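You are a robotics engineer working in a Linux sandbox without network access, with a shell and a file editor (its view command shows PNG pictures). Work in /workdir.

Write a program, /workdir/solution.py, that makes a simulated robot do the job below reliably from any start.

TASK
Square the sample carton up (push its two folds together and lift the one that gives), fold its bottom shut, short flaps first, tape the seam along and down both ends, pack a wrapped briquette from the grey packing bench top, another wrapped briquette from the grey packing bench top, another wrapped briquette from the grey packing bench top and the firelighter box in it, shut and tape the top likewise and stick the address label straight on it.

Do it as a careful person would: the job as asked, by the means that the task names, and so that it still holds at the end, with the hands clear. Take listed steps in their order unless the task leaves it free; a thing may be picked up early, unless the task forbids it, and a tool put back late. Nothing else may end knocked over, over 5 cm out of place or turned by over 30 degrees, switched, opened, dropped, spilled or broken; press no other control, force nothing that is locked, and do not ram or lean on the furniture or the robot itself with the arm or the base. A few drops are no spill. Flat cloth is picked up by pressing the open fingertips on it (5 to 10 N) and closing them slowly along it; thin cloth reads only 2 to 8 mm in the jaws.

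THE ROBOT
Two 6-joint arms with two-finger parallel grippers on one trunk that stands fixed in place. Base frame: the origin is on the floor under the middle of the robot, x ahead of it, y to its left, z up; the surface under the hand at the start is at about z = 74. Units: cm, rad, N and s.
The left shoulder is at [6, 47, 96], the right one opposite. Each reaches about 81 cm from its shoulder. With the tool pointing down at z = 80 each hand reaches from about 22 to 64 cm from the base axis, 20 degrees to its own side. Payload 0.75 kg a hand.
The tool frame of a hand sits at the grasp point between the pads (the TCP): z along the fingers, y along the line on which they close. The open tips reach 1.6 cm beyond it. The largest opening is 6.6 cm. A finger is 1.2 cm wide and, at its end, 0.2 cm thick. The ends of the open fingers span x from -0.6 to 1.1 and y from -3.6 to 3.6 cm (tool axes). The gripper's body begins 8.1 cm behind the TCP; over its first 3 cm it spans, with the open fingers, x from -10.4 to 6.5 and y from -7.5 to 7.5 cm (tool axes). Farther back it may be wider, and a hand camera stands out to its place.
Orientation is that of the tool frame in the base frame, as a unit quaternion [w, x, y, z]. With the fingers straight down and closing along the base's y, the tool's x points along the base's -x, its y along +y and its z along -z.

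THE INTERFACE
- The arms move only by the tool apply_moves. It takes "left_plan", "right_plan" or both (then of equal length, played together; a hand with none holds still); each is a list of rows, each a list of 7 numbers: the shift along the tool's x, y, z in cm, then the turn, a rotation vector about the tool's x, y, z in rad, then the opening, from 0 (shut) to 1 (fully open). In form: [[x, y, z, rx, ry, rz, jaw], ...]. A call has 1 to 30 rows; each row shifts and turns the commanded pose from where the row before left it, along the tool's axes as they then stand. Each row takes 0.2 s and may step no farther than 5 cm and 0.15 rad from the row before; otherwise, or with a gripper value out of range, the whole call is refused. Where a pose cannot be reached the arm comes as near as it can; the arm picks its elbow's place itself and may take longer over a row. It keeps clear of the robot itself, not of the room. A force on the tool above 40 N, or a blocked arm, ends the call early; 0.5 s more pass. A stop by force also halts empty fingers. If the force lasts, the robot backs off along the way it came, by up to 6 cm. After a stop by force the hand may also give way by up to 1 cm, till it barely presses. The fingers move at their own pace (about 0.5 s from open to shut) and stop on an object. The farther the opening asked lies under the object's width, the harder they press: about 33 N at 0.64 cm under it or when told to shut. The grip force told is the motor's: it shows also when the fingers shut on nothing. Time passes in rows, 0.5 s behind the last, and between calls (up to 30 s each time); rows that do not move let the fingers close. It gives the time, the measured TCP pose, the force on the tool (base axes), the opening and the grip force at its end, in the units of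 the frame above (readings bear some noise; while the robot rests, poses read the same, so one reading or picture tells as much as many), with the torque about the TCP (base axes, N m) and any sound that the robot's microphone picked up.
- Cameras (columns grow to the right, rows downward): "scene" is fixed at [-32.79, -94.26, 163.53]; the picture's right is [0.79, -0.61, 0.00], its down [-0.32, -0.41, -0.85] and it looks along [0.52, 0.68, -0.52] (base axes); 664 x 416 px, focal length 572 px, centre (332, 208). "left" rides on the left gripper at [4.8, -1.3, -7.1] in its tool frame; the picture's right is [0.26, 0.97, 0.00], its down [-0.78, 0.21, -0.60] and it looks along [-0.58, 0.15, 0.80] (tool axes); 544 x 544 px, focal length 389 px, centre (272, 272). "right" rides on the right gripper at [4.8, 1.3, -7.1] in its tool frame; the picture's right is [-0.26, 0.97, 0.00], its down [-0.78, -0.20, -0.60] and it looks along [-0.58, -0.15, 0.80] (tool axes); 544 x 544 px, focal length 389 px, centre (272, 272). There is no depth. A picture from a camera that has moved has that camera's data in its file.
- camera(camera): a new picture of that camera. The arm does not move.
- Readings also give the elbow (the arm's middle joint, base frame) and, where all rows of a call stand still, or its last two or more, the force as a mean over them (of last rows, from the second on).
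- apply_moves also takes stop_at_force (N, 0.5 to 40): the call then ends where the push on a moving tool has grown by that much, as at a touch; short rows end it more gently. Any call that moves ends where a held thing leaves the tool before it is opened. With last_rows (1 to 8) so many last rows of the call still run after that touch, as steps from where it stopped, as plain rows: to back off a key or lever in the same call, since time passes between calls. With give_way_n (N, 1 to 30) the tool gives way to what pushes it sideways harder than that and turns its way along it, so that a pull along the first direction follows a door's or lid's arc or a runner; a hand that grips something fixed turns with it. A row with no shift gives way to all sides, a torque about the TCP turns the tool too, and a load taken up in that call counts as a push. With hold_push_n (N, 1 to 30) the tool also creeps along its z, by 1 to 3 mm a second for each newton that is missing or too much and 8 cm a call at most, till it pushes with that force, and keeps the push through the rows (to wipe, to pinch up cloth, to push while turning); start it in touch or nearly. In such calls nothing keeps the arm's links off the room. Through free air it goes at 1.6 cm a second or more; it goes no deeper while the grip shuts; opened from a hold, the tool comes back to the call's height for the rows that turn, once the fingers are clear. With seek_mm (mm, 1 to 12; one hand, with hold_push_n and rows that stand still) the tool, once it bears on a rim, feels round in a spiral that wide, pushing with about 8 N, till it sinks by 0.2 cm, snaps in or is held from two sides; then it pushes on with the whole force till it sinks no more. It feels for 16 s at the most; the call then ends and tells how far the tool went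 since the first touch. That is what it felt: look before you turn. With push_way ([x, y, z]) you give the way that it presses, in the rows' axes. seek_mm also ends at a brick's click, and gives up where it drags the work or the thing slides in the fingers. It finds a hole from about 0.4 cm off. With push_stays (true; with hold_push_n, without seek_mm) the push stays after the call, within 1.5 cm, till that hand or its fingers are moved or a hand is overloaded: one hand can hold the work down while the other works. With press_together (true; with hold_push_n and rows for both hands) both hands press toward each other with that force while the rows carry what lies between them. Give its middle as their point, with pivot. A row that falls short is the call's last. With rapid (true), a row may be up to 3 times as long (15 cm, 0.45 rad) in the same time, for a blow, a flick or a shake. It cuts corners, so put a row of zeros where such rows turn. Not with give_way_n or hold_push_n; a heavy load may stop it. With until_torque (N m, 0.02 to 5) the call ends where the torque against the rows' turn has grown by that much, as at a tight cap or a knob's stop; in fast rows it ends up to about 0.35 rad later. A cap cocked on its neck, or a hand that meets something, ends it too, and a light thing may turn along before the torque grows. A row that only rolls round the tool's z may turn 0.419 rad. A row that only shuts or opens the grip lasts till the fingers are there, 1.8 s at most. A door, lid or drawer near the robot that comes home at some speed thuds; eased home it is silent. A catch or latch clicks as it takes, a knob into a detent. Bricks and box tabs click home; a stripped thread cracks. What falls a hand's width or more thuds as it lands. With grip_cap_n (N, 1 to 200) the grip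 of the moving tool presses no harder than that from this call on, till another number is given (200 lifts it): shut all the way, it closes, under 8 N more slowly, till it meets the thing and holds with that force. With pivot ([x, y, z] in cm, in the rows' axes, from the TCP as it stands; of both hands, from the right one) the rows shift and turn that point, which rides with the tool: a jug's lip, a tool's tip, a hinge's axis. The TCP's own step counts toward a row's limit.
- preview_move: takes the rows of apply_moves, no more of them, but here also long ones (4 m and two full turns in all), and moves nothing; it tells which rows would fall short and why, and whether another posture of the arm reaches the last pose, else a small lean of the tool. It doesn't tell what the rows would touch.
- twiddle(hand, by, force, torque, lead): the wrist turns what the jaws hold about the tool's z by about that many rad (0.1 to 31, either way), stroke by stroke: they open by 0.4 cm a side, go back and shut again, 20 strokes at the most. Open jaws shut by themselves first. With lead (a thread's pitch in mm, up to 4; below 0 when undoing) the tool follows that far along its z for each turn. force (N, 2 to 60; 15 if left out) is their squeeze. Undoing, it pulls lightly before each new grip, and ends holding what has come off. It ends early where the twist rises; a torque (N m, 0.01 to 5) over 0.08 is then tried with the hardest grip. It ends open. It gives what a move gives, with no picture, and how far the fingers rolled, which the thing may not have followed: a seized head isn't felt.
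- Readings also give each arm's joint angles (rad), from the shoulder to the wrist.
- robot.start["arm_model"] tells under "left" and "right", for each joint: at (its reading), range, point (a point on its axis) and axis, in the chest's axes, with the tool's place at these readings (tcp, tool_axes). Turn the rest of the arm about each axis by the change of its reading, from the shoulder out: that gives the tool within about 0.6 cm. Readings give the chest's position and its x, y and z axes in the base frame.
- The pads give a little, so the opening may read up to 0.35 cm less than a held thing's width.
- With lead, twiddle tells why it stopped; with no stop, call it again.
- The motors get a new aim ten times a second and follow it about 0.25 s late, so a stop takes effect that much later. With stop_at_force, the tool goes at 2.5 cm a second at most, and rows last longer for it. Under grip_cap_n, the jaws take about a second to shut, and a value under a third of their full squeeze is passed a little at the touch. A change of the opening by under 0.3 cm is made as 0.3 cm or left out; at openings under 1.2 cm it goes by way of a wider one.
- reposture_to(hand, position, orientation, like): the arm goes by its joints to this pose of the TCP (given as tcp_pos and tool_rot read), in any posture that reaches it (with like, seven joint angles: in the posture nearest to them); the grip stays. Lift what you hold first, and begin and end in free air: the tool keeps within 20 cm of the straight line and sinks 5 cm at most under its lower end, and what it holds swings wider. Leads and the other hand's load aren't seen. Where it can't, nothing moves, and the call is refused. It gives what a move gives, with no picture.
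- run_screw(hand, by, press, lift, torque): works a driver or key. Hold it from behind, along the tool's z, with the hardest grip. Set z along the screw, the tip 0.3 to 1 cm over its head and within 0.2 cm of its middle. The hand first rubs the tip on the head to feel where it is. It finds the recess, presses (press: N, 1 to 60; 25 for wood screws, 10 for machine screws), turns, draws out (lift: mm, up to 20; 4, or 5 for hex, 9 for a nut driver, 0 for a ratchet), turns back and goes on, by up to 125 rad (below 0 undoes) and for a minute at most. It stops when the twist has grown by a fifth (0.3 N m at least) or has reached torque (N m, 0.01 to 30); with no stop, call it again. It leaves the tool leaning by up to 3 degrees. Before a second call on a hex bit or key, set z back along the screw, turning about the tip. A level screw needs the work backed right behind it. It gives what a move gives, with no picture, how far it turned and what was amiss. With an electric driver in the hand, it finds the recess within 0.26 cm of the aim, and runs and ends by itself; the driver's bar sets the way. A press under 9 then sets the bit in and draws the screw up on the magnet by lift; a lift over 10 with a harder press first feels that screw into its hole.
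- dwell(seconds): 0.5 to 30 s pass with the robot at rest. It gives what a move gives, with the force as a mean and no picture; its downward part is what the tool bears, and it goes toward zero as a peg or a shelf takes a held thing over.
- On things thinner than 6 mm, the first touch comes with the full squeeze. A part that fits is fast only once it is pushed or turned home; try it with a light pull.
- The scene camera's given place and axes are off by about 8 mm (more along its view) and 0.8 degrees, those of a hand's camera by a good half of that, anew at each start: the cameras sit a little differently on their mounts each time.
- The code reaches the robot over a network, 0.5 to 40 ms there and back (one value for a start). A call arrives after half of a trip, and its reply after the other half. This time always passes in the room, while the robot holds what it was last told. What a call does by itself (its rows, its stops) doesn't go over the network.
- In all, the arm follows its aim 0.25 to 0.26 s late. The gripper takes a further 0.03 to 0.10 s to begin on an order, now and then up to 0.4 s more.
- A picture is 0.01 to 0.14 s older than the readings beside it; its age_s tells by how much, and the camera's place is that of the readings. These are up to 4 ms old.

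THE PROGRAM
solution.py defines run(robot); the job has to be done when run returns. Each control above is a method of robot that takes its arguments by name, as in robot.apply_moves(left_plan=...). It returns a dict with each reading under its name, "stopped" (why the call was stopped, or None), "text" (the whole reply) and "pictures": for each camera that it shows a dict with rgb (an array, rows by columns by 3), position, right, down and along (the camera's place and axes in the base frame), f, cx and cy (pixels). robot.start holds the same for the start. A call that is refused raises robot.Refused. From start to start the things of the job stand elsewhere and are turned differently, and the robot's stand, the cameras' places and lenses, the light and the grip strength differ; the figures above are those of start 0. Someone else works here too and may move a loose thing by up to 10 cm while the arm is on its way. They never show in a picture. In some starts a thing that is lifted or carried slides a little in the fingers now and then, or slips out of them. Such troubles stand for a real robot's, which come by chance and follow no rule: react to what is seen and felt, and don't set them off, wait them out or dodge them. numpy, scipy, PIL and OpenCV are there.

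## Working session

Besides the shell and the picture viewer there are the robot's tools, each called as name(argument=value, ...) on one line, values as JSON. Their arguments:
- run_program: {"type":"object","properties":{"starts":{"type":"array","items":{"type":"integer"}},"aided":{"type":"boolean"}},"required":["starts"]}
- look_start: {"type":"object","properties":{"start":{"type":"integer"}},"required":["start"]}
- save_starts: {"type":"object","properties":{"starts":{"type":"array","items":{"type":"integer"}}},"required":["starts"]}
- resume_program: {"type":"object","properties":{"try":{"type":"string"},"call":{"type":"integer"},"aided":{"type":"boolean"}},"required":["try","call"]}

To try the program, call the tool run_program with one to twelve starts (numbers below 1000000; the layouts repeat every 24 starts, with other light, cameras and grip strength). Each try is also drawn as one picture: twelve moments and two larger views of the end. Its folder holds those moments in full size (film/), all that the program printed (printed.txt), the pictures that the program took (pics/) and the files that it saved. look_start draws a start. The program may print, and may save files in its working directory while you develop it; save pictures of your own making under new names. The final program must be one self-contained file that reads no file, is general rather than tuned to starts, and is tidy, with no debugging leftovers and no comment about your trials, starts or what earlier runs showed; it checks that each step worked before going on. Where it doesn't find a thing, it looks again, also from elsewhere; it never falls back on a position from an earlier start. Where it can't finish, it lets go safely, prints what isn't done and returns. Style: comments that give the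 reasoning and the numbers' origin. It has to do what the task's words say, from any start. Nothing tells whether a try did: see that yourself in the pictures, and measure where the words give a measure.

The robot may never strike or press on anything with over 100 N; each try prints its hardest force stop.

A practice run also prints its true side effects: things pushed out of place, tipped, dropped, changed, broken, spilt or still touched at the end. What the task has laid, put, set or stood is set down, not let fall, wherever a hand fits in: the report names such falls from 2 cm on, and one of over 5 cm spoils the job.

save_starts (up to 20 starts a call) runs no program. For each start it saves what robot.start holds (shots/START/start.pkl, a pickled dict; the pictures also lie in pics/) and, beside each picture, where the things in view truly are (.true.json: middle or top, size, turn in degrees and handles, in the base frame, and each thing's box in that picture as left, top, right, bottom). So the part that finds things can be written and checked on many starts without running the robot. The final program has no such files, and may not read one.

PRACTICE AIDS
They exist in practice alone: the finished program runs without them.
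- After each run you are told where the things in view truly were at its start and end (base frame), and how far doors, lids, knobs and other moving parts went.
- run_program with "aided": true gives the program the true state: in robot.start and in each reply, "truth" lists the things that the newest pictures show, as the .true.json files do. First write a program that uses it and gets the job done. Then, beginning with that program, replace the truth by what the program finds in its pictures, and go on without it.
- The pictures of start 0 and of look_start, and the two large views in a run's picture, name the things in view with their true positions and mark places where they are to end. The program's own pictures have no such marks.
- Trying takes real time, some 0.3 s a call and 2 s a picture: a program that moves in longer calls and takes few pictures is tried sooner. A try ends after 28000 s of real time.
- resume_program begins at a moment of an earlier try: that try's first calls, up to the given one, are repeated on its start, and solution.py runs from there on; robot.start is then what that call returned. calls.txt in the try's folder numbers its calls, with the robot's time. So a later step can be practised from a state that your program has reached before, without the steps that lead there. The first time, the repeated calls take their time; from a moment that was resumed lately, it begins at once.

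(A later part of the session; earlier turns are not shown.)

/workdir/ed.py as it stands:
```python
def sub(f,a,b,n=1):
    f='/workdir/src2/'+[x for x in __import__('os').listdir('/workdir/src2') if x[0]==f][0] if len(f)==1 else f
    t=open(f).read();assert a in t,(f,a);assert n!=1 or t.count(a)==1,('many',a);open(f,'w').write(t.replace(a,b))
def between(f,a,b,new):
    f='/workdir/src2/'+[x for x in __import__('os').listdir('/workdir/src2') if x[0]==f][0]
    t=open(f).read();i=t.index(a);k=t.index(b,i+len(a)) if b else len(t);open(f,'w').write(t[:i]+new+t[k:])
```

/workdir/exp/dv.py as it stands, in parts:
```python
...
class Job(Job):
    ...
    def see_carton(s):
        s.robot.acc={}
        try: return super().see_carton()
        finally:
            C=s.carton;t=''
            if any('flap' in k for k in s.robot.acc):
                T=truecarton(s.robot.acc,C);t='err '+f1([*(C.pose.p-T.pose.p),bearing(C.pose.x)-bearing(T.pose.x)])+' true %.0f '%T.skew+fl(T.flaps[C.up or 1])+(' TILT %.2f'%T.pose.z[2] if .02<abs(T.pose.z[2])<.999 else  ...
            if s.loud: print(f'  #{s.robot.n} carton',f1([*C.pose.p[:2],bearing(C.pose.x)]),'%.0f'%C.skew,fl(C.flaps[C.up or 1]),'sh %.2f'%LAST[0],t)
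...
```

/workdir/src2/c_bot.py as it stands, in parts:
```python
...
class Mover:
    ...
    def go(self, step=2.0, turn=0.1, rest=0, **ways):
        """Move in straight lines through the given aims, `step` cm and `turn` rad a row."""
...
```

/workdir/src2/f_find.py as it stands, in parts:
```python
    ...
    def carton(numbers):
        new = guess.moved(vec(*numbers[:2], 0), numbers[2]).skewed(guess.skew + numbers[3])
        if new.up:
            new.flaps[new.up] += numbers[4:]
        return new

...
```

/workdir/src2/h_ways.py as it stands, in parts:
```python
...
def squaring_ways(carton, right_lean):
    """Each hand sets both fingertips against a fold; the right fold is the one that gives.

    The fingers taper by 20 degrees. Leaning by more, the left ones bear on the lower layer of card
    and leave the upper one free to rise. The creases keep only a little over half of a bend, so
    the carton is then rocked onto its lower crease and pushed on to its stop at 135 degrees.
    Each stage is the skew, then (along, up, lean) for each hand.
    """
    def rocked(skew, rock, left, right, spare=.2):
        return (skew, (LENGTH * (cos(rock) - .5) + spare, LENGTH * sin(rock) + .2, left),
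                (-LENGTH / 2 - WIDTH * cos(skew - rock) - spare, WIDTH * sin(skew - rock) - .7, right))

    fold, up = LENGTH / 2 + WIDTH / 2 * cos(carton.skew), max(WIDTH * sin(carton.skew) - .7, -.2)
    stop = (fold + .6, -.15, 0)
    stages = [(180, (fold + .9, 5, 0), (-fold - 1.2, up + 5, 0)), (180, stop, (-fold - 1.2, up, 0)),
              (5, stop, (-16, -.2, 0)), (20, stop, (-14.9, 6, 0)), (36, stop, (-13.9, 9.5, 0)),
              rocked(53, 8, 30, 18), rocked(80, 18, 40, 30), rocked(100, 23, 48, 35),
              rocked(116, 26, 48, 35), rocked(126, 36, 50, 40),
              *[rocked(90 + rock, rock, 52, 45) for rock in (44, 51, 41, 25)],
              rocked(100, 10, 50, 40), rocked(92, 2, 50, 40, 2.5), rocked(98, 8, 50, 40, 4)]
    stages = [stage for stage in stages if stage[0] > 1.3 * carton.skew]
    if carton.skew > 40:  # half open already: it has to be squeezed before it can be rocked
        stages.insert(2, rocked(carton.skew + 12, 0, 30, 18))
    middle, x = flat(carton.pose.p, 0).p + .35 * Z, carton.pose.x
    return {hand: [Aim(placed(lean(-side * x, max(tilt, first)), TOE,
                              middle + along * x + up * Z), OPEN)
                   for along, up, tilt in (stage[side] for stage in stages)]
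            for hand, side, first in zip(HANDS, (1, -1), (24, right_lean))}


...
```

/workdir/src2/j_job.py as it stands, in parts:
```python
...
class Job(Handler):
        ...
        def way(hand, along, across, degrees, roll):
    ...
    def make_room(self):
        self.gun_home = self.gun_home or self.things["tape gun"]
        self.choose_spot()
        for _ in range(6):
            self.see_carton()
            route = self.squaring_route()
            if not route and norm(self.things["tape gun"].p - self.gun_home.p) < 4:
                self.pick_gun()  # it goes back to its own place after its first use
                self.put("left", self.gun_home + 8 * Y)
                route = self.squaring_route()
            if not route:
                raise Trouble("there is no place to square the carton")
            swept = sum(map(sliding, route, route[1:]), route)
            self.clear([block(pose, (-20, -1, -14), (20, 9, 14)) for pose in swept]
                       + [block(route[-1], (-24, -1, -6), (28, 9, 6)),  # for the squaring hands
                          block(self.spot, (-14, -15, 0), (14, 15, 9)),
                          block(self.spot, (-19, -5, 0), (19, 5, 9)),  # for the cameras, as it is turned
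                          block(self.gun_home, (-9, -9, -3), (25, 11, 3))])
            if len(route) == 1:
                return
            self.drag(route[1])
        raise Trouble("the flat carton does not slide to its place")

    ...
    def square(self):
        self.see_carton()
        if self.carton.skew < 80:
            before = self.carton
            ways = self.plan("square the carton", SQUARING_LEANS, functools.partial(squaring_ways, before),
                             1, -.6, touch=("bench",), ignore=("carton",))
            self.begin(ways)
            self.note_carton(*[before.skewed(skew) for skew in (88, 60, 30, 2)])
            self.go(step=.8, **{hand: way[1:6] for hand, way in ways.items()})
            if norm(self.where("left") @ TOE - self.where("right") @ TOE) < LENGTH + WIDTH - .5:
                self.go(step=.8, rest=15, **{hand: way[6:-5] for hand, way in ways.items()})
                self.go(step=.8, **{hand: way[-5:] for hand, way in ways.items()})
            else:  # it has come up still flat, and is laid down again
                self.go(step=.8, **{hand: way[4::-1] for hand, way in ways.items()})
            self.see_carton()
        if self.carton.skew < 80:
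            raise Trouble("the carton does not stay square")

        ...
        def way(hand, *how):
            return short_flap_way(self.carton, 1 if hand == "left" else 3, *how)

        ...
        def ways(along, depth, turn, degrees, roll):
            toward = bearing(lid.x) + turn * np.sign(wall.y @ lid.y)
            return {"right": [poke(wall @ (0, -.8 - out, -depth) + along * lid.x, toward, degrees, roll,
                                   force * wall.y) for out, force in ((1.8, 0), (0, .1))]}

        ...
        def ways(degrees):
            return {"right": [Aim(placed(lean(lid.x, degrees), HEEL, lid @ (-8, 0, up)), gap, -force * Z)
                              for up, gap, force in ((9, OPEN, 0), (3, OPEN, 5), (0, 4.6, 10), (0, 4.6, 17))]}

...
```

```bash
cd /workdir && cat > tmp/e1.py <<'EOF'
from ed import *
between('j','''            self.go(step=.8, **{hand: way[1:6] for hand, way in ways.items()})''','''            self.see_carton()
        if self.carton.skew < 80:
            raise''','''            self.go(step=.8, rest=15, **{hand: way[1:-5] for hand, way in ways.items()})
            self.go(step=.8, **{hand: way[-5:] for hand, way in ways.items()})
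''')
sub('h','(24, right_lean)','(23, right_lean)')
EOF
cat ed.py; PYTHONPATH=. python3 tmp/e1.py; sed -n '/def square/,/def turning_ways/p' src2/j_job.py; cut -c1-200 runs/091_start120/out.txt; cut -c1-200 runs/091_start129/out.txt
```

```text
def sub(f,a,b,n=1):
    f='/workdir/src2/'+[x for x in __import__('os').listdir('/workdir/src2') if x[0]==f][0] if len(f)==1 else f
    t=open(f).read();assert a in t,(f,a);assert n!=1 or t.count(a)==1,('many',a);open(f,'w').write(t.replace(a,b))
def between(f,a,b,new):
    f='/workdir/src2/'+[x for x in __import__('os').listdir('/workdir/src2') if x[0]==f][0]
    t=open(f).read();i=t.index(a);k=t.index(b,i+len(a)) if b else len(t);open(f,'w').write(t[:i]+new+t[k:])
    def square(self):
        self.see_carton()
        if self.carton.skew < 80:
            before = self.carton
            ways = self.plan("square the carton", SQUARING_LEANS, functools.partial(squaring_ways, before),
                             1, -.6, touch=("bench",), ignore=("carton",))
            self.begin(ways)
            self.note_carton(*[before.skewed(skew) for skew in (88, 60, 30, 2)])
            self.go(step=.8, rest=15, **{hand: way[1:-5] for hand, way in ways.items()})
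            self.go(step=.8, **{hand: way[-5:] for hand, way in ways.items()})
            self.see_carton()
        if self.carton.skew < 80:
            raise Trouble("the carton does not stay square")

    def turning_ways(self, carton, up):
== 0 find the things @0 t=0.0
== 1 make room @69 t=109.5
  #76 carton [40.7 38.4 119.1] 2 [0 0 0 0] sh 0.94 err [-0.6 0.0 -0.1 0.1] true 2 [0 0 0 nan]
  #79 first briquette [38.4 5.4 -1.7] err [0.9 0.0 0.3]
  #93 third briquette [32.7 14.0 168.5] err [-0.6 0.1 0.5]
  #114 carton [32.0 34.8 119.4] 2 [0 0 0 0] sh 0.85 err [-0.6 -0.0 -0.1 0.0] true 2 [0 0 0 -0]
  NO ROOM turn the carton [(15, 5, 10, 0), (15, -5, 40, 90)]  l/23: carton r15 s7 0.9; r/23: joint1 r2 -0.2; carton r12 s7 0.2;
  NO ROOM turn the carton [(15, 5, 10, 0), (15, -10, 25, 90)]  l/17: r/17: joint1 r2 -0.2; robot r10 s26 -0.2; carton r7 s7 0.5;
  #124 carton [32.7 32.1 106.4] 2 [0 0 0 0] sh 0.80 err [-0.7 -0.0 -0.1 0.3] true 2 [0 0 0 -0]
  #134 carton [33.7 28.1 86.4] 2 [0 0 0 0] sh 0.84 err [-0.6 0.0 -0.1 0.1] true 2 [0 0 0 -0]
== 2 square the carton @134 t=266.0
  #140 carton [33.7 28.1 86.5] 2 [0 0 0 0] sh 0.89 err [-0.6 0.0 -0.0 0.2] true 2 [nan 0 0 -0]
  #154 carton [34.0 28.1 86.0] 88 [0 0 0 0] sh 0.74 err [-0.6 -0.0 -0.1 -0.2] true 88 [0 0 0 -0]
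== 3 fold the bottom's short flaps @154 t=312.8
  #160 carton [34.0 28.1 86.0] 88 [0 0 0 0] sh 0.75 err [-0.6 -0.0 -0.1 -0.2] true 88 [nan 0 0 -0]
#161 reposture left [ 0.    0.01  0.    0.01 -0.   -0.    0.  ]
#162 reposture right [ 0.    0.02  0.    0.01 -0.01 -0.    0.  ]
  #172 carton [34.9 24.2 64.4] 93 [2 2 3 -1] sh 0.85 err [-0.6 -0.2 0.0 -0.1] true 91 [0 0 0 -0]
  #183 carton [35.0 24.6 60.6] 88 [0 47 -1 54] sh 0.88 err [-0.6 -0.0 0.0 0.4] true 87 [-2 55 -2 50]
== 4 fold the bottom's long flaps @192 t=416.1
  #199 carton [35.1 23.9 61.5] 88 [-1 85 -0 85] sh 0.78 err [-0.6 -0.0 0.0 -0.0] true 87 [-1 97 -1 98]
  #225 carton [35.2 24.0 61.3] 90 [2 84 56 87] sh 0.85 err [-0.6 0.1 0.0 0.4] true 89 [-0 97 53 97]
  #251 carton [34.5 24.1 60.5] 90 [54 84 54 87] sh 0.77 err [-0.6 0.1 0.0 0.4] true 89 [53 97 53 97]
== 5 tack the bottom shut @251 t=560.9
  #257 carton [34.5 24.1 60.2] 90 [53 85 56 87] sh 0.77 err [-0.6 0.0 0.0 0.1] true 89 [53 97 53 97]
  #260 tape gun [38.3 67.1 21.6] err [-0.6 0.1 0.6]
  !! #271  < wrapped tack take_gun>
Trying to tack the bottom shut: the tape gun has turned in the fingers.
#272 reposture left [ 0.    0.    0.    0.01 -0.    0.    0.  ]
#273 reposture right [ 0.    0.02  0.    0.01 -0.   -0.    0.  ]
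  #285 carton [34.5 24.1 60.5] 90 [63 84 55 87] sh 0.80 err [-0.6 0.1 0.0 0.3] true 89 [53 97 53 97]
  #288 tape gun [38.4 66.8 21.0] err [-0.6 0.1 0.0]
   in hand [0.1 0.8 0.2] [0.0 -1.5 2.8]
#304 l [ 35.3  27.1 110.4] d [ 0.  -0.  -0.5] r0.5 F [1. 1. 6.] g 2.17  {'heard': 'rip'}
#306 l [ 39.2  34.  110.3] d [0.1 0.  0.2] r0.7 F [-2. -2.  6.] g 2.2  {'heard': 'rip, rip'}
#307 l [ 47.8  49.2 102.8] d [-0.   0.4  0. ] r1.2 F [-3. -1. -4.] g 2.17  {'heard': 'rip'}
#308 l [47.8 49.2 97.7] d [-0.2  0.1 -0.4] r0.5 F [ 4.  5. -6.] g 2.17  {'heard': 'rip'}
#310 l [47.8 49.1 95.3] d [-0.2  0.  -0.1] r0.3 F [ 3.  5. -2.] g 2.2  {'heard': 'rip'}
#315 l [ 44.2  42.9 102.8] d [-0.  -0.1 -0.3] r1.2 F [ 4.  4. -5.] g 2.34  {'heard': 'snap'}
  #321 carton [34.5 24.0 60.1] 89 [90 84 90 87] sh 0.86 err [-0.6 -0.0 0.0 -0.2] true 89 [91 97 91 99]
== 6 tape the bottom @321 t=715.2
  #324 carton [34.5 24.0 60.0] 90 [90 85 90 87] sh 0.82 err [-0.6 -0.0 0.0 -0.3] true 89 [91 97 91 99]
   in hand [0.0 0.3 -0.1] [0.0 -0.4 1.0]
#337 l [ 21.4   2.8 103.4] d [ 0.6  0.3 -0.6] r1.9 F [-2. -4. -8.] g 2.34  {'heard': 'rip'}
#339 l [ 28.3  14.8 110.5] d [0.  0.1 0.3] r1.9 F [-1. -1. 10.] g 2.17  {'heard': 'snap, rip'}
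#340 l [ 38.1  31.7 110.9] d [ 0.1 -0.  -0. ] r0.3 F [-2. -1.  4.] g 2.17  {'heard': 'rip, rip, rip, rip, rip'}
#341 l [ 39.5  34.1 110.9] d [ 0.1 -0.1 -0.1] r0.2 F [-2. -2.  4.] g 2.17  {'heard': 'rip'}
#343 l [48.1 49.1 98.5] d [-0.1 -0.  -0.5] r1.0 F [ 6.  5. -6.] g 2.27  {'heard': 'rip'}
#346 l [ 46.   45.4 102.2] d [-0.1 -0.3 -0.3] r0.9 F [ 3.  2. -6.] g 2.31  {'heard': 'rip'}
#351 l [ 44.1  42.1 104.8] d [-0.1 -0.  -0.2] r0.9 F [ 4.  3. -5.] g 2.31  {'heard': 'snap'}
  #362 tape gun [38.3 67.0 20.9] err [-0.6 -0.0 -0.1]
  #368 carton [34.5 24.0 60.2] 90 [90 84 90 87] sh 0.78 err [-0.6 -0.0 0.0 -0.1] true 89 [90 97 91 99]
  !! #380  < wrapped tape>
Trying to tape the bottom: the tape is not all along the seam and down both ends.
#381 reposture left [ 0.    0.02  0.    0.01 -0.   -0.    0.  ]
#382 reposture right [ 0.    0.02  0.    0.01 -0.    0.    0.  ]
  #388 carton [34.5 24.0 60.4] 90 [90 84 90 87] sh 0.78 err [-0.6 0.0 0.0 0.1] true 89 [90 97 91 99]
  #391 tape gun [38.3 67.0 20.9] err [-0.6 -0.0 -0.1]
   in hand [0.0 0.8 0.2] [0.0 -1.5 2.7]
#414 l [ 21.4   2.6 103.6] d [ 1.2  0.6 -0.6] r4.0 F [-2. -5. -6.] g 2.48  {'heard': 'rip'}
#416 l [ 28.3  14.7 110.7] d [0.1 0.1 0.6] r1.6 F [ 1. -2. 10.] g 2.17  {'heard': 'rip'}
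#417 l [ 38.   31.8 111.3] d [ 0.1 -0.  -0.1] r0.3 F [-3. -1.  5.] g 2.17  {'heard': 'rip, rip, rip, rip, rip'}
#418 l [ 39.4  34.2 111.3] d [ 0.1  0.  -0.2] r0.6 F [-3. -2.  3.] g 2.17  {'heard': 'rip'}
#420 l [47.9 49.3 98.8] d [-0.2  0.1 -0.4] r1.2 F [ 5.  5. -6.] g 2.31  {'heard': 'rip'}
#428 l [ 44.   42.3 105.6] d [-0.1 -0.1 -0.1] r1.7 F [ 4.  3. -4.] g 2.38  {'heard': 'snap'}
  #439 tape gun [38.7 67.2 20.5] err [-0.6 0.1 0.5]
  #445 carton [34.5 24.0 60.3] 90 [90 84 90 87] sh 0.79 err [-0.6 0.0 0.0 0.1] true 89 [90 97 91 98]
== 7 turn the carton over and open its top @445 t=1016.7
  #451 carton [34.5 24.0 60.4] 90 [90 84 90 85] sh 0.77 err [-0.6 0.0 0.0 0.1] true 89 [90 97 91 98]
#452 reposture left [ 0.    0.01  0.    0.01 -0.   -0.    0.  ]
#453 reposture right [ 0.    0.02  0.    0.01 -0.    0.    0.  ]
  NO ROOM turn the carton over [(20, -40, 40), (0, -40, 40)]  l/39: r/39: wrist 0.7; robot r0 s18 -0.5;
  !! #453  < wrapped open_top stand turning_ways choose_pair choose choose>
Trying to turn the carton over and open its top: there is no room to turn the carton over.
#454 reposture left [ 0.    0.01  0.    0.01 -0.   -0.    0.  ]
#455 reposture right [ 0.    0.02  0.    0.01 -0.    0.    0.  ]
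  #461 carton [34.5 24.1 60.3] 90 [90 84 90 84] sh 0.81 err [-0.6 0.0 0.0 0.0] true 89 [90 97 91 98]
#462 reposture left [ 0.    0.01  0.    0.01 -0.   -0.    0.  ]
#463 reposture right [ 0.    0.02  0.    0.01 -0.    0.    0.  ]
  NO ROOM turn the carton over [(20, -40, 40), (0, -40, 40)]  l/39: r/39: wrist 0.7; robot r0 s18 -0.5;
  !! #463  < wrapped open_top stand turning_ways choose_pair choose choose>
Trying to turn the carton over and open its top: there is no room to turn the carton over.
#464 reposture left [ 0.    0.01  0.    0.01 -0.   -0.    0.  ]
#465 reposture right [ 0.    0.02  0.    0.01 -0.    0.    0.  ]
  #471 carton [34.5 24.0 60.4] 90 [90 84 90 85] sh 0.77 err [-0.6 0.0 0.0 0.1] true 89 [90 97 91 98]
#472 reposture left [ 0.    0.01  0.    0.01 -0.   -0.    0.  ]
#473 reposture right [ 0.    0.02  0.    0.01 -0.    0.    0.  ]
  NO ROOM turn the carton over [(20, -40, 40), (0, -40, 40)]  l/39: r/39: wrist 0.7; robot r0 s18 -0.5;
  !! #473  < wrapped open_top stand turning_ways choose_pair choose choose>
Trying to turn the carton over and open its top: there is no room to turn the carton over.
#474 reposture left [ 0.    0.01  0.    0.01 -0.   -0.    0.  ]
#475 reposture right [ 0.    0.02  0.    0.01 -0.    0.    0.  ]
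GAVE UP
  #478 tape gun [38.7 67.2 20.5] err [-0.6 0.1 0.5]
#479 reposture left [ 0.    0.01  0.    0.01 -0.   -0.    0.  ]
#480 reposture right [ 0.    0.02  0.    0.01 -0.    0.    0.  ]
END 482 1056.1
== 0 find the things @0 t=0.0
== 1 make room @71 t=137.4
  #78 carton [28.7 25.5 109.9] 2 [0 0 0 0] sh 0.83 err [-0.6 0.3 -0.1 0.7] true 2 [0 0 0 nan]
  #82 third briquette [34.1 1.5 62.4] err [-0.4 0.3 0.4]
  #101 carton [29.1 28.9 109.1] 2 [0 0 0 0] sh 0.88 err [-0.6 0.3 -0.1 0.5] true 2 [0 0 0 -0]
  #111 carton [32.4 31.0 81.7] 2 [0 0 0 0] sh 0.95 err [-0.5 0.3 -0.1 0.4] true 2 [0 0 0 nan]
== 2 square the carton @111 t=235.8
  #117 carton [32.4 31.1 81.7] 2 [0 0 0 0] sh 0.96 err [-0.5 0.3 -0.0 0.4] true 2 [nan 0 0 0]
#120 l [34.8 47.3 77. ] d [ 0.3  3.6 -1.4] r2.3 F [-0. -0.  6.] g 6.61 stopped in row 11 (right hand): the force on the tool passed its limit at 40 N (the readin 
#120 r [29.7 12.5 85.1] d [ 0.2 -1.2 -9.3] r0.4 F [1. 0. 4.] g 6.61 stopped in row 11 (right hand): the force on the tool passed its limit at 40 N (the readin 
  !! #120  < wrapped square go go play>
Trying to square the carton: stopped in row 11 (right hand): the force on the tool passed its limit at 40 N (the readings are from after the stop); the commanded pose is now the measured one.
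#121 reposture left [ 0.    0.01  0.    0.   -0.   -0.    0.  ]
#122 reposture right [ 0.    0.02  0.    0.01 -0.    0.    0.  ]
  #130 carton [32.3 31.1 82.0] 2 [0 0 0 0] sh 0.92 err [-0.5 0.3 -0.0 0.7] true 2 [0 0 0 0]
  #144 carton [32.6 31.3 82.1] 88 [0 0 0 0] sh 0.85 err [-0.5 0.3 -0.1 0.4] true 88 [0 0 0 0]
== 3 fold the bottom's short flaps @144 t=310.9
  #150 carton [32.6 31.3 82.1] 88 [0 0 0 0] sh 0.83 err [-0.5 0.3 -0.1 0.4] true 88 [nan 0 0 0]
#151 reposture left [ 0.    0.01  0.    0.01 -0.   -0.    0.  ]
#152 reposture right [ 0.    0.02  0.    0.01 -0.01  0.    0.  ]
  #162 carton [34.4 26.0 76.7] 86 [-1 1 0 0] sh 0.90 err [-0.5 0.4 0.0 0.2] true 86 [-1 0 0 -0]
  #172 carton [35.0 26.4 77.2] 88 [-2 56 -1 45] sh 0.89 err [-0.5 0.3 0.0 0.5] true 87 [-2 55 -2 43]
== 4 fold the bottom's long flaps @181 t=410.6
  #188 carton [35.1 25.6 77.8] 88 [-2 85 -1 85] sh 0.85 err [-0.5 0.4 0.0 0.6] true 87 [-1 97 -1 98]
  #214 carton [34.9 25.8 78.1] 88 [-1 85 53 87] sh 0.84 err [-0.5 0.4 0.0 0.9] true 88 [-1 97 52 98]
  #240 carton [37.0 26.5 59.2] 92 [54 85 54 87] sh 0.78 err [-0.5 0.4 0.0 0.9] true 92 [53 97 52 98]
== 5 tack the bottom shut @240 t=553.1
  #246 carton [37.0 26.5 58.8] 92 [54 87 53 87] sh 0.75 err [-0.5 0.4 0.0 0.4] true 92 [53 97 52 98]
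#247 reposture left [ 0.    0.02  0.    0.01 -0.   -0.    0.  ]
#248 reposture right [ 0.    0.02  0.    0.01 -0.    0.    0.  ]
  #258 carton [34.1 25.9 73.2] 89 [57 87 52 88] sh 0.88 err [-0.5 0.4 0.0 0.3] true 88 [53 97 52 98]
  #261 tape gun [25.7 64.9 -8.4] err [-0.7 0.2 0.6]
   in hand [0.2 0.5 0.3] [0.0 -0.3 1.6]
#276 l [ 33.9  29.2 110.4] d [-0.1 -0.2 -0.4] r1.2 F [-1. -1.  2.] g 2.17  {'heard': 'rip'}
#278 l [ 36.2  36.8 110.5] d [-0.1 -0.   0.1] r0.2 F [-0. -1.  5.] g 2.17  {'heard': 'rip, rip'}
#279 l [ 41.3  53.5 103. ] d [-0.1 -0.1 -0.2] r1.1 F [-2. -3. -3.] g 2.17  {'heard': 'rip'}
#280 l [41.3 53.4 97.9] d [-0.   0.1 -0.1] r1.3 F [ 4.  7. -4.] g 2.17  {'heard': 'rip'}
#281 l [41.3 53.5 96.8] d [-0.   0.  -0.2] r0.6 F [ 1.  6. -1.] g 2.17  {'heard': 'rip'}
#282 l [41.3 53.5 95.1] d [ 0.   0.  -0.1] r0.4 F [ 3.  7. -1.] g 2.17  {'heard': 'rip'}
#287 l [ 39.2  46.6 102.7] d [ 0.1  0.3 -0. ] r0.9 F [ 4.  7. -5.] g 2.2  {'heard': 'snap'}
  #293 carton [34.0 25.9 73.5] 88 [90 87 90 88] sh 0.74 err [-0.5 0.3 0.0 0.4] true 88 [91 nan 91 98]
== 6 tape the bottom @293 t=668.3
  #296 carton [34.0 25.9 73.5] 88 [90 87 90 88] sh 0.77 err [-0.6 0.3 0.0 0.4] true 88 [91 nan 91 98]
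   in hand [0.0 1.1 0.0] [-0.0 0.2 3.9]
   hold the carton [-8, 32, 57, -25] -0.7  r/10: joint2 r0 -0.5; kept free r1 s19 -0.7;
#310 l [ 25.8   2.  103.6] d [ 0.5  0.1 -0.6] r1.0 F [-2. -5. -8.] g 2.17  {'heard': 'rip'}
#312 l [ 29.8  15.5 110.7] d [0.4 0.  0. ] r1.5 F [ 0. -1.  8.] g 2.17  {'heard': 'rip'}
#313 l [ 35.2  33.7 110.8] d [ 0.1  0.  -0.2] r0.5 F [ 1. -3.  2.] g 2.17  {'heard': 'rip, rip, rip, rip, rip'}
#314 l [ 36.2  36.9 110.8] d [ 0.1 -0.  -0.2] r0.8 F [ 2. -2.  2.] g 2.17  {'heard': 'rip'}
#315 l [ 41.2  53.7 103.3] d [ 0.1  0.1 -0. ] r1.1 F [-3. -3. -4.] g 2.17  {'heard': 'rip'}
#327 l [ 41.1  53.5 114.4] d [ 0.2 -0.1 -0.2] r0.6 F [ 0. -0. -7.] g 2.2  {'heard': 'snap'}
  !! #328  < wrapped tape roll_tape go go joint2=0.19 r13/14>
Trying to tape the bottom: the right arm cannot reach along its way.
#329 reposture left [ 0.    0.01  0.    0.01 -0.    0.    0.  ]
#330 reposture right [ 0.    0.02  0.    0.01 -0.    0.    0.  ]
  #342 carton [32.8 25.3 80.2] 88 [90 88 90 88] sh 0.78 err [-0.5 0.4 0.0 0.3] true 88 [90 97 90 98]
#343 reposture left [ 0.    0.01  0.    0.01 -0.   -0.    0.  ]
#344 reposture right [ 0.    0.02  0.    0.01 -0.    0.    0.  ]
  #354 carton [34.1 26.0 73.3] 88 [90 88 90 87] sh 0.85 err [-0.5 0.4 0.0 0.6] true 88 [90 97 90 98]
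  #357 tape gun [25.7 64.6 -9.2] err [-0.8 0.2 0.8]
   in hand [0.4 0.5 -0.2] [-0.0 0.0 1.7]
   hold the carton [-8, 32, 57, -25] -0.8  r/10: joint2 r0 -0.8; kept free r0 s19 -0.7;
#377 l [ 26.    2.  103.7] d [ 0.2  0.2 -0.6] r0.6 F [-2. -7. -8.] g 2.2  {'heard': 'rip'}
#379 l [ 30.1  15.5 110.9] d [ 0.1  0.2 -0.1] r1.6 F [ 1. -1.  7.] g 2.17  {'heard': 'rip'}
#380 l [ 35.6  33.7 110.9] d [-0.1  0.1 -0.1] r0.8 F [ 2. -2.  4.] g 2.17  {'heard': 'rip, rip, rip, rip, rip'}
#381 l [ 36.6  37.  110.9] d [ 0.   0.1 -0.1] r0.8 F [ 1. -2.  3.] g 2.17  {'heard': 'rip'}
#383 l [41.6 53.7 98.2] d [-0.1 -0.2 -0.3] r1.1 F [ 3.  5. -6.] g 2.17  {'heard': 'rip'}
#390 l [ 39.5  46.6 103.1] d [-0.   0.3 -0.2] r0.8 F [ 1.  7. -5.] g 2.17  {'heard': 'snap'}
  !! #392  < wrapped tape roll_tape go go joint2=0.19 r13/14>
Trying to tape the bottom: the right arm cannot reach along its way.
#393 reposture left [ 0.    0.01  0.    0.01 -0.01  0.    0.  ]
#394 reposture right [ 0.    0.02  0.    0.01 -0.    0.    0.  ]
  #406 carton [32.5 25.3 80.9] 88 [90 88 90 86] sh 0.78 err [-0.5 0.4 0.0 0.1] true 88 [90 97 91 98]
#407 reposture left [ 0.    0.01  0.    0.01 -0.   -0.    0.  ]
#408 reposture right [ 0.    0.02  0.    0.01 -0.    0.    0.  ]
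  #417 carton [34.0 26.0 73.3] 88 [90 88 90 86] sh 0.85 err [-0.6 0.4 0.0 0.4] true 88 [90 97 91 98]
  #420 tape gun [25.6 64.4 -8.6] err [-0.8 0.2 0.4]
   in hand [0.2 0.5 0.1] [-0.0 0.1 1.8]
   hold the carton [-8, 32, 57, -25] -0.8  r/10: joint2 r0 -0.8; kept free r2 s19 -0.7;
#441 l [ 25.7   2.2 103.6] d [ 0.2  0.  -0.5] r1.1 F [-1. -5. -7.] g 2.2  {'heard': 'rip'}
#443 l [ 29.7  15.6 110.7] d [ 0.2  0.1 -0.1] r1.6 F [-0. -0.  6.] g 2.17  {'heard': 'rip'}
#444 l [ 35.2  33.8 110.7] d [-0.1  0.  -0. ] r0.7 F [ 2. -4.  2.] g 2.17  {'heard': 'rip, rip, rip, rip, rip'}
#445 l [ 36.2  37.  110.7] d [-0.2 -0.1 -0.1] r1.1 F [ 1. -1.  3.] g 2.17  {'heard': 'rip'}
#453 l [ 39.2  47.1 102.5] d [-0.   0.2 -0. ] r0.6 F [ 3.  6. -7.] g 2.17  {'heard': 'snap'}
  !! #455  < wrapped tape roll_tape go go joint2=0.19 r13/14>
Trying to tape the bottom: the right arm cannot reach along its way.
#456 reposture left [ 0.    0.01  0.    0.01 -0.01  0.    0.  ]
#457 reposture right [ 0.    0.02  0.    0.01 -0.    0.    0.  ]
GAVE UP
  #465 tape gun [25.5 64.6 -8.8] err [-0.8 0.2 0.2]
#466 reposture left [ 0.    0.01  0.    0.01 -0.   -0.    0.  ]
#467 reposture right [ 0.    0.02  0.    0.01 -0.    0.    0.  ]
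END 469 1112.5
```

```bash
cd /workdir && cat src2/g_look.py; cat tmp/hg.py; ls runs/091_start129 runs/091_start129/film
```

```text
# ----------------------------------------------------------------------------------------------
# Looking for the things
# ----------------------------------------------------------------------------------------------

def camera_pose(picture):
    return Pose(picture["position"], axes(picture["along"], x=picture["right"]))


class Looker(Mover):
    def __init__(self, robot):
        super().__init__(robot)
        self.things = {}  # the poses of the loose things on the bench
        self.front = self.usable = None  # the bench's front edge, and its free part on the map
        self.carton = None
        self.carton_was = []  # what else the carton may be like, if the last move of it failed

    def shoot(self, hand):
        arm, other = self.arms[hand], OTHER[hand]
        picture = self.robot.camera(camera=hand)["pictures"][hand]
        # The picture's own pose is newer than the last move's readings.
        read = camera_pose(picture) @ arm.mount.inv()
        q = Arm(hand).solve(read.p[None], read.R[None], self.joints(hand)[3])[0]
        return View(picture, arm, q, self.opening(hand), self.hull(other, self.joints(other)))

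    def viewpoint(self, hand, at, eye, roll):
        """The open hand's pose that shows `at` above the picture's middle, clear of the fingers."""
        arm = self.arms[hand]
        sight = axes(arm.camera.z - .2 * arm.camera.y, x=X)
        R = axes(at - eye, x=unit(arm.shoulder - eye) - Z) @ about(Z, roll) @ sight.T
        return {hand: [Aim(placed(R, arm.camera.p, eye), OPEN)]}

    def look(self, hand, at, eye):
        """A picture of a place from `eye`, or from as near to that as there is room."""
        easy = vec(28, 25 * self.arms[hand].side, 114)

        def way(part, roll):
            return self.viewpoint(hand, at, eye + part * (easy - eye), roll)

        options = itertools.product((0, .15, .3, .5, .75, 1), (0, 35, -35, 70, -70))
        self.begin(way(*self.choose("look", options, way, enough=2.5)))
        self.wait(.5)
        return self.shoot(hand)

    def overview(self, x=37):
        """Pictures of the whole bench from above."""
        return [self.look(hand, vec(x, y, BENCH), vec(x - 9, eye, 115))
                for hand, y, eye in (("left", 62, 53), ("left", 34, 35), ("left", 8, 14),
                                     ("right", 0, -7), ("right", -20, -24), ("right", -40, -41))]

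    def circle(self, hand, at):
        """Pictures of a place from seven postures that differ as much as the room allows."""
        postures, chosen, views = [], [self.arms[hand].q], []
        self.park(OTHER[hand])
        for eye in self.random.uniform((19, -30, 98), (55, 60, 122), (600, 3)):
            if 27 < norm(eye - at) < 55 and unit(eye - at)[2] > .5:
                room, paths = self.rate(self.viewpoint(hand, at, eye, self.random.uniform(-150, 150)), 3)
                postures += list(paths[hand]) if room > 3 else []
        for _ in range(min(7, len(postures))):
            apart = norm((np.array(postures)[:, None] - chosen) * vec(2, 2, 2, 1, 1.5, .6))
            chosen.append(postures[apart.min(1).argmax()])
        del chosen[0]
        while chosen:
            with contextlib.suppress(Trouble):  # one posture less does no harm
                self.travel(hand, chosen.pop(norm(chosen - self.arms[hand].q).argmin()))
                self.wait(.5)
                views.append(self.shoot(hand))
        return views

    def survey(self):
        """Calibrate the arms on the flat carton, and find everything."""
        # Till more is known, keep above all that may stand on the bench and before the leaflet.
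        self.world["room"] = [block(Pose(), (x, y, 0), (150, 150, z)) for x, y, z in
                              ((0, -150, 88), (56, -150, 102), (75, -150, 200), (-50, 68, 200))]
        for hand in HANDS:
            if self.arms[hand].mount is None:
                mount = self.where(hand).inv() @ camera_pose(self.robot.start["pictures"][hand])
                self.arms[hand].mount = self.arms[hand].camera = mount
        for hand in HANDS:
            self.settle(hand)
        self.park("right")
        views = self.overview(37 + self.random.uniform(-2, 2))
        for arm in self.arms.values():  # the bench makes up the bluer half of these pictures
            tones = np.hstack([view.tones()[:2, view.free > 0] for view in views if view.arm is arm])
            arm.cast = np.median(tones[:, tones[0] < np.median(tones[0])], axis=1)
        guess = find_flat_carton(views)
        for hand in HANDS[::-1]:
            views += self.circle(hand, vec(guess[0], guess[1], BENCH))
        self.note_carton(calibrate(list(self.arms.values()), views, guess))
        self.front, self.usable, fixed = find_room(views)
        self.world.update(fixed)
        for name in KINDS:
            self.note(name, KINDS[name].find(views, self.free_cells(name)))
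        for name in KINDS:
            if name not in self.things:
                self.seek(name)

    def note(self, name, pose):
        """Record where a thing lies on the bench, or with None that it is not there."""
        self.things.pop(name, None)
        self.world.pop(name, None)
        if pose is not None:
            self.things[name], self.world[name] = pose, KINDS[name].blocks(pose)

    def note_carton(self, carton, *instead):
        self.carton, self.carton_was, self.world["carton"] = carton, list(instead), carton.panels()

    def boxes(self, *but):
        return [box for name, boxes in self.world.items() if name not in ("bench", *but) for box in boxes]

    def free_cells(self, name, distance=1.5):
        return self.usable & away_from(self.boxes(name), distance)

    def seek(self, name):
        """Look for a thing all over the bench, then from other places."""
        for x in (40, 32):
            self.note(name, KINDS[name].find(self.overview(x), self.free_cells(name)))
            if name in self.things:
                return
        raise Trouble(f"the {name} is not to be seen")

    def see(self, name, hand):
        """Look at a thing again: it may have rolled, or someone may have moved it."""
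        for height, radius in ((27, 13), (41, 24)) if name in self.things else ():
            p = self.things[name].p
            view = self.look(hand, p, p + height * Z + 8 * unit(self.arms[hand].shoulder - p))
            pose = KINDS[name].find([view], self.free_cells(name) & (norm((MAP - p)[..., :2]) < radius))
            if pose is not None:
                return self.note(name, pose)
        return self.seek(name)

    def see_carton(self):
        """Look at the carton from both ends, and from higher up if it is not as expected."""
        lid, views, guesses = self.carton.lid, [], [self.carton] + self.carton_was
        busy = [hand for hand, arm in self.arms.items() if len(arm.load) or arm.push.any()]

        def refit(guess):
            return fit_carton(views, swing_flaps(views, fit_carton(views, guess)[0]))

        for enough, *eyes in ((.7, (-28, -6, 17), (24, 11, 19)), (.5, (-26, 4, 30), (8, 14, 34))):
            views += [self.look(hand, self.carton.pose.p, lid @ eye + 12 * (self.carton.skew < 9) * Z)
                      for hand, eye in zip(HANDS[::-1], eyes) if hand not in busy]
            for view in views:  # the wooden bench has the colour of card
                view.leave_out_right_of(MAP[self.usable, 1].min())
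            fits = [refit(guess) for guess in guesses]
            if max(share for _, share in fits) < .7:
                fits += [refit(place_carton(views, guess)) for guess in guesses]
            carton, share = max(fits, key=lambda found: found[1])
            if share > enough:
                self.note_carton(carton)
                return views
        raise Trouble("the carton is not to be made out")
exec(open('/workdir/d2.py').read())
ims=[];SH=[]
_fit=fit
def fit(views,shape,*a,**k):
    r=_fit(views,shape,*a,**k);SH[:]=[r,shape(0*r[0]),shape(r[0])];return r
for a in sys.argv[1:]:
    run,st,n=a.split(':');(st,P),=batch(int(run),st);p,S=[x for x in P if x[0]['n']==int(n)][0];v=pv(p,S);v.mask(load=False)
    A=unplain(S['arms'])['left'];T=A.tool(np.delete(p['read']['left_joint angles'],2))
    try: fit_held_gun(v,T,GUN_HOLD.pose.inv())
    except Trouble as e: print(e)
    print(SH[0]);ims.append(draw(v,SH[2],draw(v,SH[1]),(0,255,255)));ims.append(np.uint8(255*v.kind('warm')))
sheet(ims,2,scale=.9)
runs/091_start129:
calls.txt
film
film.png
log.pkl
out.txt
pics
printed.txt
solution.py

runs/091_start129/film:
00_0s.png
01_37s.png
02_83s.png
03_126s.png
04_183s.png
05_265s.png
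06_331s.png
07_473s.png
08_666s.png
09_827s.png
10_975s.png
11_1113s.png
```

```bash
cd /workdir && cat src2/f_find.py
```

```text
def flat_carton(x, y, degrees):
    return Carton(Pose((x, y, BENCH + .56), axes(heading(degrees - 90), y=Z)), 2)


def find_flat_carton(views):
    # The carton is always laid out across the bench, with its top flaps away from the packer.
    score, p, b = search([(from_above(views, "card", BENCH + 1), patch(18.5, 12.65, 2.5))],
                         range(30, 151, 3))
    if score < .45:
        raise Trouble("the flat carton is not to be seen")
    return vec(p[0], p[1], b)


def calibrate(arms, views, guess):
    """Fit both arms' errors, and the flat carton's place, to the carton's outlines.

    The spreads are those that the task gives for the cameras' mounts; those of the joints and
    shoulders are what such fits find.
    """
    spread = np.r_[np.radians([1, .3, .3, 3, 1.5, 2.5]), .5, .5, .25, [.006] * 3, [.5] * 3]

    def shape(numbers):
        for arm, own in zip(arms, numbers[3:].reshape(-1, 15)):
            arm.offset, arm.shift = own[:6], own[6:9]
            arm.camera = Pose(arm.mount.p + own[12:], rot(own[9:12]) @ arm.mount.R)
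        for view in views:
            view.place()
        return [corners_of(box) for box in flat_carton(*numbers[:3]).panels()]

    numbers, share, _ = fit(views, shape, "warm", np.r_[guess, np.zeros(15 * len(arms))],
                            np.r_[3, 3, 6, np.tile(spread, len(arms))],
                            (60, 45, 30, 20, 12, 8, 5, 4))
    if share < .6:
        shape(0 * numbers)
        raise Trouble("the pictures of the flat carton do not agree")
    for view in views:
        view.mask()
    return flat_carton(*numbers[:3])


def fit_carton(views, guess):
    """The carton's place, skew and upper flaps, from a near guess; and the share of outline found."""
    def carton(numbers):
        new = guess.moved(vec(*numbers[:2], 0), numbers[2]).skewed(guess.skew + numbers[3])
        if new.up:
            new.flaps[new.up] += numbers[4:]
        return new

    loose = np.where(guess.flaps[guess.up or TOP] == 90, .1, (15, 8, 15, 8))  # 90 is held shut
    skew = .1 if guess.skew < 3 or guess.up == TOP else 3 if guess.up else 10
    numbers, share, _ = fit(views, lambda n: [corners_of(box) for box in carton(n).panels()], "warm",
                            np.zeros(8), np.r_[2, 2, 8, skew, loose])
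    numbers[4:] *= loose > 1
    return carton(numbers), share


def swing_flaps(views, guess):
    """Swing each upper flap to where the carton covers most card and least else in the views."""
    carton = copy.deepcopy(guess)
    worths = [view.free * (view.kind("card") - 3 * view.kind("pale")) for view in views]

    def worth(i, degrees):
        carton.flaps[carton.up][i] = degrees
        solids = [corners_of(box) for box in carton.panels()]
        # A flap in full view sweeps some 300 pixels a degree; a hidden one stays as guessed.
        return (sum(each[view.covered(solids) > 0].sum() for view, each in zip(views, worths))
                - 40 * abs(degrees - guess.flaps[carton.up][i]))

    for i in (0, 2, 1, 3, 0, 2) if carton.up else ():
        angles = [guess.flaps[carton.up][i], *range(-60 if i % 2 == 0 else -12, 85, 6)]
        carton.flaps[carton.up][i] = max(angles, key=functools.partial(worth, i))
    return carton


def place_carton(views, guess):
    """Shift and turn a guess, by up to 14 cm and 40 degrees, till most of it looks like card."""
    shifts = vec(*itertools.product(np.arange(-14, 15), np.arange(-14, 15), [0]))
    best = -1, guess
    for degrees in range(-40, 41, 5):
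        points = guess.moved(0, degrees).points()[None] + shifts[:, None]
        seen = [view.sample("warm", view.project(points)) for view in views]
        score = sum(np.where(free, value, .8).mean(1) for value, free in seen)
        if score.max() > best[0]:
            best = score.max(), guess.moved(shifts[score.argmax()], degrees)
    return best[1]


class Kind:
    """How a kind of thing is found, and the room it takes, in its own frame at height z.

    marks: (colour, height, pattern) for the search; solids, colour: for the fit of its outline;
    boxes: pairs of opposite corners, while it lies; spheres, width: while it is in the jaws;
    tilt: its frame's turn out of the level.
    """

    def __init__(self, z, marks, bearings, solids, colour, boxes=(), spheres=(), width=0.0,
                 tilt=Pose()):
        self.z, self.marks, self.bearings, self.tilt = z, marks, bearings, tilt
        self.solids, self.colour, self.boxes = solids, colour, boxes
        self.spheres, self.width = vec(*spheres), width

    def blocks(self, pose):
        return [block(pose, *corners) for corners in self.boxes]

    def refine(self, views, p, degrees):
        def pose(numbers):
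            return flat(numbers, numbers[2], self.z) @ self.tilt

        views = sorted(views, key=lambda view: not view.sees(p) or norm(view.pose.p - p) / 999)[:4]
        numbers, share, _ = fit(views, lambda n: [pose(n) @ solid for solid in self.solids],
                                self.colour, vec(p[0], p[1], degrees), vec(1, 1, 8), (12, 8, 5, 4))
        return pose(numbers), share

    def likeliest(self, views, allowed):
        """The merit (2 at most) of the best match, the place where the search had it, and its pose."""
        layers = [(from_above(views, colour, z), pattern) for colour, z, pattern in self.marks]
        matches = []
        for bearings in np.array_split(self.bearings, 2):  # the search may have it end for end
            score, p, degrees = search(layers, bearings, allowed)
            pose, share = self.refine(views, p + self.z * Z, degrees)
            matches.append((score + share * (score > .36 and share > .25), p, pose))
        return max(matches, key=lambda match: match[0])

    def find(self, views, allowed):
        for _ in range(4):
            merit, p, pose = self.likeliest(views, allowed)
            if merit > .8:
                return pose
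            allowed = allowed & (norm(MAP - p) > 4)
        return None


def brick(low, high):
    return corners_of(block(Pose(), low, high))


BRIQUETTE = Kind(BENCH + 1.9, [("card", 76.4, patch(4.6, 1.6, 1.5)), ("solid", 76, patch(6, 1.9, 1.5))],
                 range(0, 180, 10),
                 [np.vstack([r * RING[:, ::-1] + u * X
                             for u, r in ((-5.9, 1.4), (-4.7, 1.9), (4.7, 1.9), (5.9, 1.4))])],
                 "solid", [((-6, -1.9, -1.9), (6, 1.9, 1.9))],
                 [(u, 0, 0, 1.9) for u in np.linspace(-4.1, 4.1, 4)], 3.64)
# The box has a dark stripe down one side of its top, which looks like shade; the rest is fitted.
FIRELIGHTERS = Kind(BENCH + 1.5, [("orange", 77, patch(4.5, 1.7, 1.5, (0, .8))), ("printed", 77, patch(4.5, 2.5, 2))],
                    range(0, 360, 10),
                    [vec(*[(u, v, w) for u in (-4.5, 4.5)
                           for v, w in ((-.95, 1.5), (2.5, 1.5), (2.5, -1.5), (.6, -1.5))])],
                    "orange", [((-4.5, -2.5, -1.5), (4.5, 2.5, 1.5))],
                    [(u, v, 0, 1.5) for u in (-3, -1, 1, 3) for v in (-1, 1)], 4.92)
# The gun lies on its side: x runs from the handle's middle to the head, y toward the tape roll.
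TAPE_GUN = Kind(BENCH + 2.9, [("red", 78, patch(6.3, 1.1, 1.5, (.3, 0))),
                              ("red", 79.3, patch(0, 0, 1.5, (13.2, 2.5), 3.75))],
                range(-180, 180, 6),
                [brick((-5.75, -.95, -1.55), (7, .95, 1.55)), 3.63 * RING + vec(12.95, 2.7, 2.4)],
                "red", [((-6, -1.2, -2), (8, 1.2, 2)), ((7.8, -3, -2.9), (18.6, 7.8, 2.9)),
                        ((17, -4.9, -2.9), (24.3, 2, 2.6))],
                [*[(u, 0, 0, 2.3) for u in (-4, -1, 2)],
                 *[(13.3 + 2.6 * u, 2.4 + 2.6 * v, 0, 3.6) for u, v, _ in RING[::3]],
                 *[(u, v, w, 1.4) for u, v in ((23, -3.6), (21, -1.5), (19.5, -3)) for w in (-1.6, 1.6)]],
                2.16)
GUN_ROLL = np.vstack([5.5 * RING + vec(12.95, 2.7, w) for w in (-2.4, 2.4)])
GUN_SOLIDS = [np.vstack([GUN_ROLL] + [1.15 * RING + vec(23.1, -3.7, w) for w in (-2.4, 2.4)]),
              TAPE_GUN.solids[0]]  # the tape from the roll to the roller, and the handle


def resting(gun):
    """A pose of the gun, raised or lowered till it touches the bench."""
    return gun + (BENCH - (gun @ np.vstack(GUN_SOLIDS + [(13, 2, -2.9)]))[:, 2].min()) * Z


def fallen_gun(roll, pitch):
    """The gun as it may lie after a fall: on either side, or on edge with its handle's end down."""
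    tilt = Pose(R=about(Y, -pitch) @ about(X, roll))
    z, tape = resting(tilt).p[2], tilt @ GUN_ROLL
    marks = [("red", z + 1, patch(6, 1.3, 1.5)),
             ("warm", z + tape[:, 2].mean() + 2, patch(*.45 * np.ptp(tape, 0)[:2], 2, tape.mean(0)))]
    return Kind(z, marks, range(-180, 180, 6), GUN_SOLIDS, "warm", tilt=tilt)


FALLEN_GUNS = [fallen_gun(0, 0), fallen_gun(90, 7), fallen_gun(180, 0), fallen_gun(-90, 22)]
# The label lies on its dark feeder, and its -x end stands out over the feeder's front.
LABEL = Kind(BENCH + 7.5, [("light", 81.5, patch(5.7, 3.8, 2))], range(-85, 86, 6),
             [brick((-5.7, -3.8, -.02), (5.7, 3.8, 0))],
             "light", [((-3.5, -6, -7.5), (8.5, 6, 0)), ((-5.7, -3.8, -.3), (0, 3.8, .1))],
             [(u, v, w, 2) for u, w in ((-1.5, -1.5), (3, -4.5)) for v in (-2, 2)])
STUCK_LABEL = Kind(BENCH + 2 * LID, [("pale", BENCH + 2 * LID, patch(5.7, 3.8, 1))], range(0, 180, 6),
                   LABEL.solids, "pale")
GOODS = ["first briquette", "second briquette", "third briquette", "firelighter box"]
KINDS = {"tape gun": TAPE_GUN, "label": LABEL, GOODS[3]: FIRELIGHTERS,
         **dict.fromkeys(GOODS[:3], BRIQUETTE)}


def fit_held_gun(view, tool, in_hand):
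    """The gun's pose in the tool frame, from the outline of its tape roll, roller and handle.

    Between the pads it can slide and turn in their plane, and twist a little. Gives None if it has
    turned too far.
    """
    def pose(numbers):
        return Pose((numbers[0], 0, numbers[1]), about(Z, numbers[3]) @ about(Y, numbers[2])) @ in_hand

    numbers, share, _ = fit([view], lambda n: [tool @ pose(n) @ solid for solid in GUN_SOLIDS],
                            "warm", np.zeros(4), vec(.7, .5, 6, 3), (40, 24, 16, 10, 6, 4))
    return pose(numbers) if share > .35 and abs(numbers[2]) < 12 else None


def taped(views, lid):
    """Whether tape lies over the whole seam, and from its ends at least 3.5 cm down the walls.

    Its gloss can wash out its colour, so it is only asked to differ from the card beside it.
    """
    faces = [(Z, np.outer(np.linspace(-10, 10, 20), X))]
    faces += [(side * X, side * (LENGTH / 2 + BOARD) * X - np.outer(np.linspace(1.2, 3.5, 6), Z))
              for side in (-1, 1)]
    across = vec(-.9, -.3, .3, .9, -6, -5, 5, 6)[:, None, None] * Y
    for normal, line in faces:
        points, found = lid @ (line + across), np.zeros(len(line), bool)
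        for view in views:
            warmth, free = view.sample("warmth", view.project(points))
            if unit(view.pose.p - points[0, 0]) @ lid.R @ normal > .15 and free[4:].any():
                found |= free[:4].all(0) & (abs(warmth[:4].mean(0) - np.median(warmth[4:][free[4:]])) > .12)
        if found.mean() < .8:
            return False
    return True


def away_from(boxes, distance, z=BENCH + 1):
    """The cells of the map that are at least so far from the boxes."""
    return box_distance(MAP + z * Z, boxes) > distance


def find_room(views):
    """The bench's front edge, the map's cells where things may lie, and the fixed things."""
    # A wooden bench with other work adjoins on the right, and a wall 119 cm to the left of that.
    wood = np.median(from_above(views, "warm", BENCH, 1)[36:90], axis=0)
    right = MAP[0, max(range(20, 130), key=lambda k: 2 * wood[k - 8:k].sum() - wood[k:k + 30].sum()), 1]
    along = MAP[0, :, 1] - right
    light = from_above(views, "light", BENCH, 0)
    rise = np.roll(light, -2, axis=0) - np.roll(light, 2, axis=0)
    edge = np.median(rise[20:52, abs(along - 50) < 50], axis=1)  # the floor before it is dark
    front = MAP[20 + edge.argmax(), 0, 0] + .5 if edge.max() > .3 else 18.0
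    # The leaflet is 42 cm wide and leans back by 28 degrees from a bright, straight foot.
    _, p, degrees = search([(ramp(rise, .1, .3), patch(.8, 21, 2))], range(-16, 17, 2),
                           (abs(MAP[..., 0] - front - 41) < 14) & (abs(along - 65) < 35))
    foot = flat(p, degrees)
    usable = (abs(along - 60) < 58) & away_from([block(foot, (0, -30, 0), (50, 30, 9))], 1.5)
    return front, usable, {
        "leaflet": [block(foot @ Pose(R=about(Y, 28)), (0, -22, 0), (16, 22, 30.5))],
        "room": [block(Pose(), (0, -150, 0), (150, right - 2, 90)),
                 block(Pose(), (-50, right + 118, 0), (150, 150, 250)),
                 block(Pose(), (front + 59, -150, 0), (150, 150, 250))]}
```

```bash
cd /workdir && cat tmp/ex.py; ./py tmp/ex.py 91 >/dev/null 2>&1; ./py tmp/hg.py 91:120:271 91:141:264
```

```text
# extract light-weight views of a batch for offline perception work
exec(open('/workdir/d2.py').read())
import os
run=int(sys.argv[1])
for d in sorted(glob.glob(f'runs/{run:03d}_start*')):
    st=d.split('start')[1];L=load(run,st);out=[]
    for p in L['pics']:
        S=L['states'][p['n']];out.append((p,{k:S.get(k) for k in('arms','things','carton','carton_was','k','held','packed')}))
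    pickle.dump(out,open(f'tmp/P{run}_{st}.pkl','wb'))
    ns=[n for n,S in L['states'].items() if S.get('k')==1]
    if ns:
        n=min(ns);S=dict(L['states'][n]);pickle.dump(([x[2] for x in L['log'] if x[0]<=n][-1],S),open(f'tmp/w{st}.pkl','wb'))
(array([-0.  ,  0.06,  1.  , -0.01]), np.float64(0.013333333333333334), array([0.7 , 0.41, 3.96, 3.  ]))
(array([0., 0., 0., 0.]), np.float64(0.0), array([0.7, 0.5, 6. , 3. ]))
```

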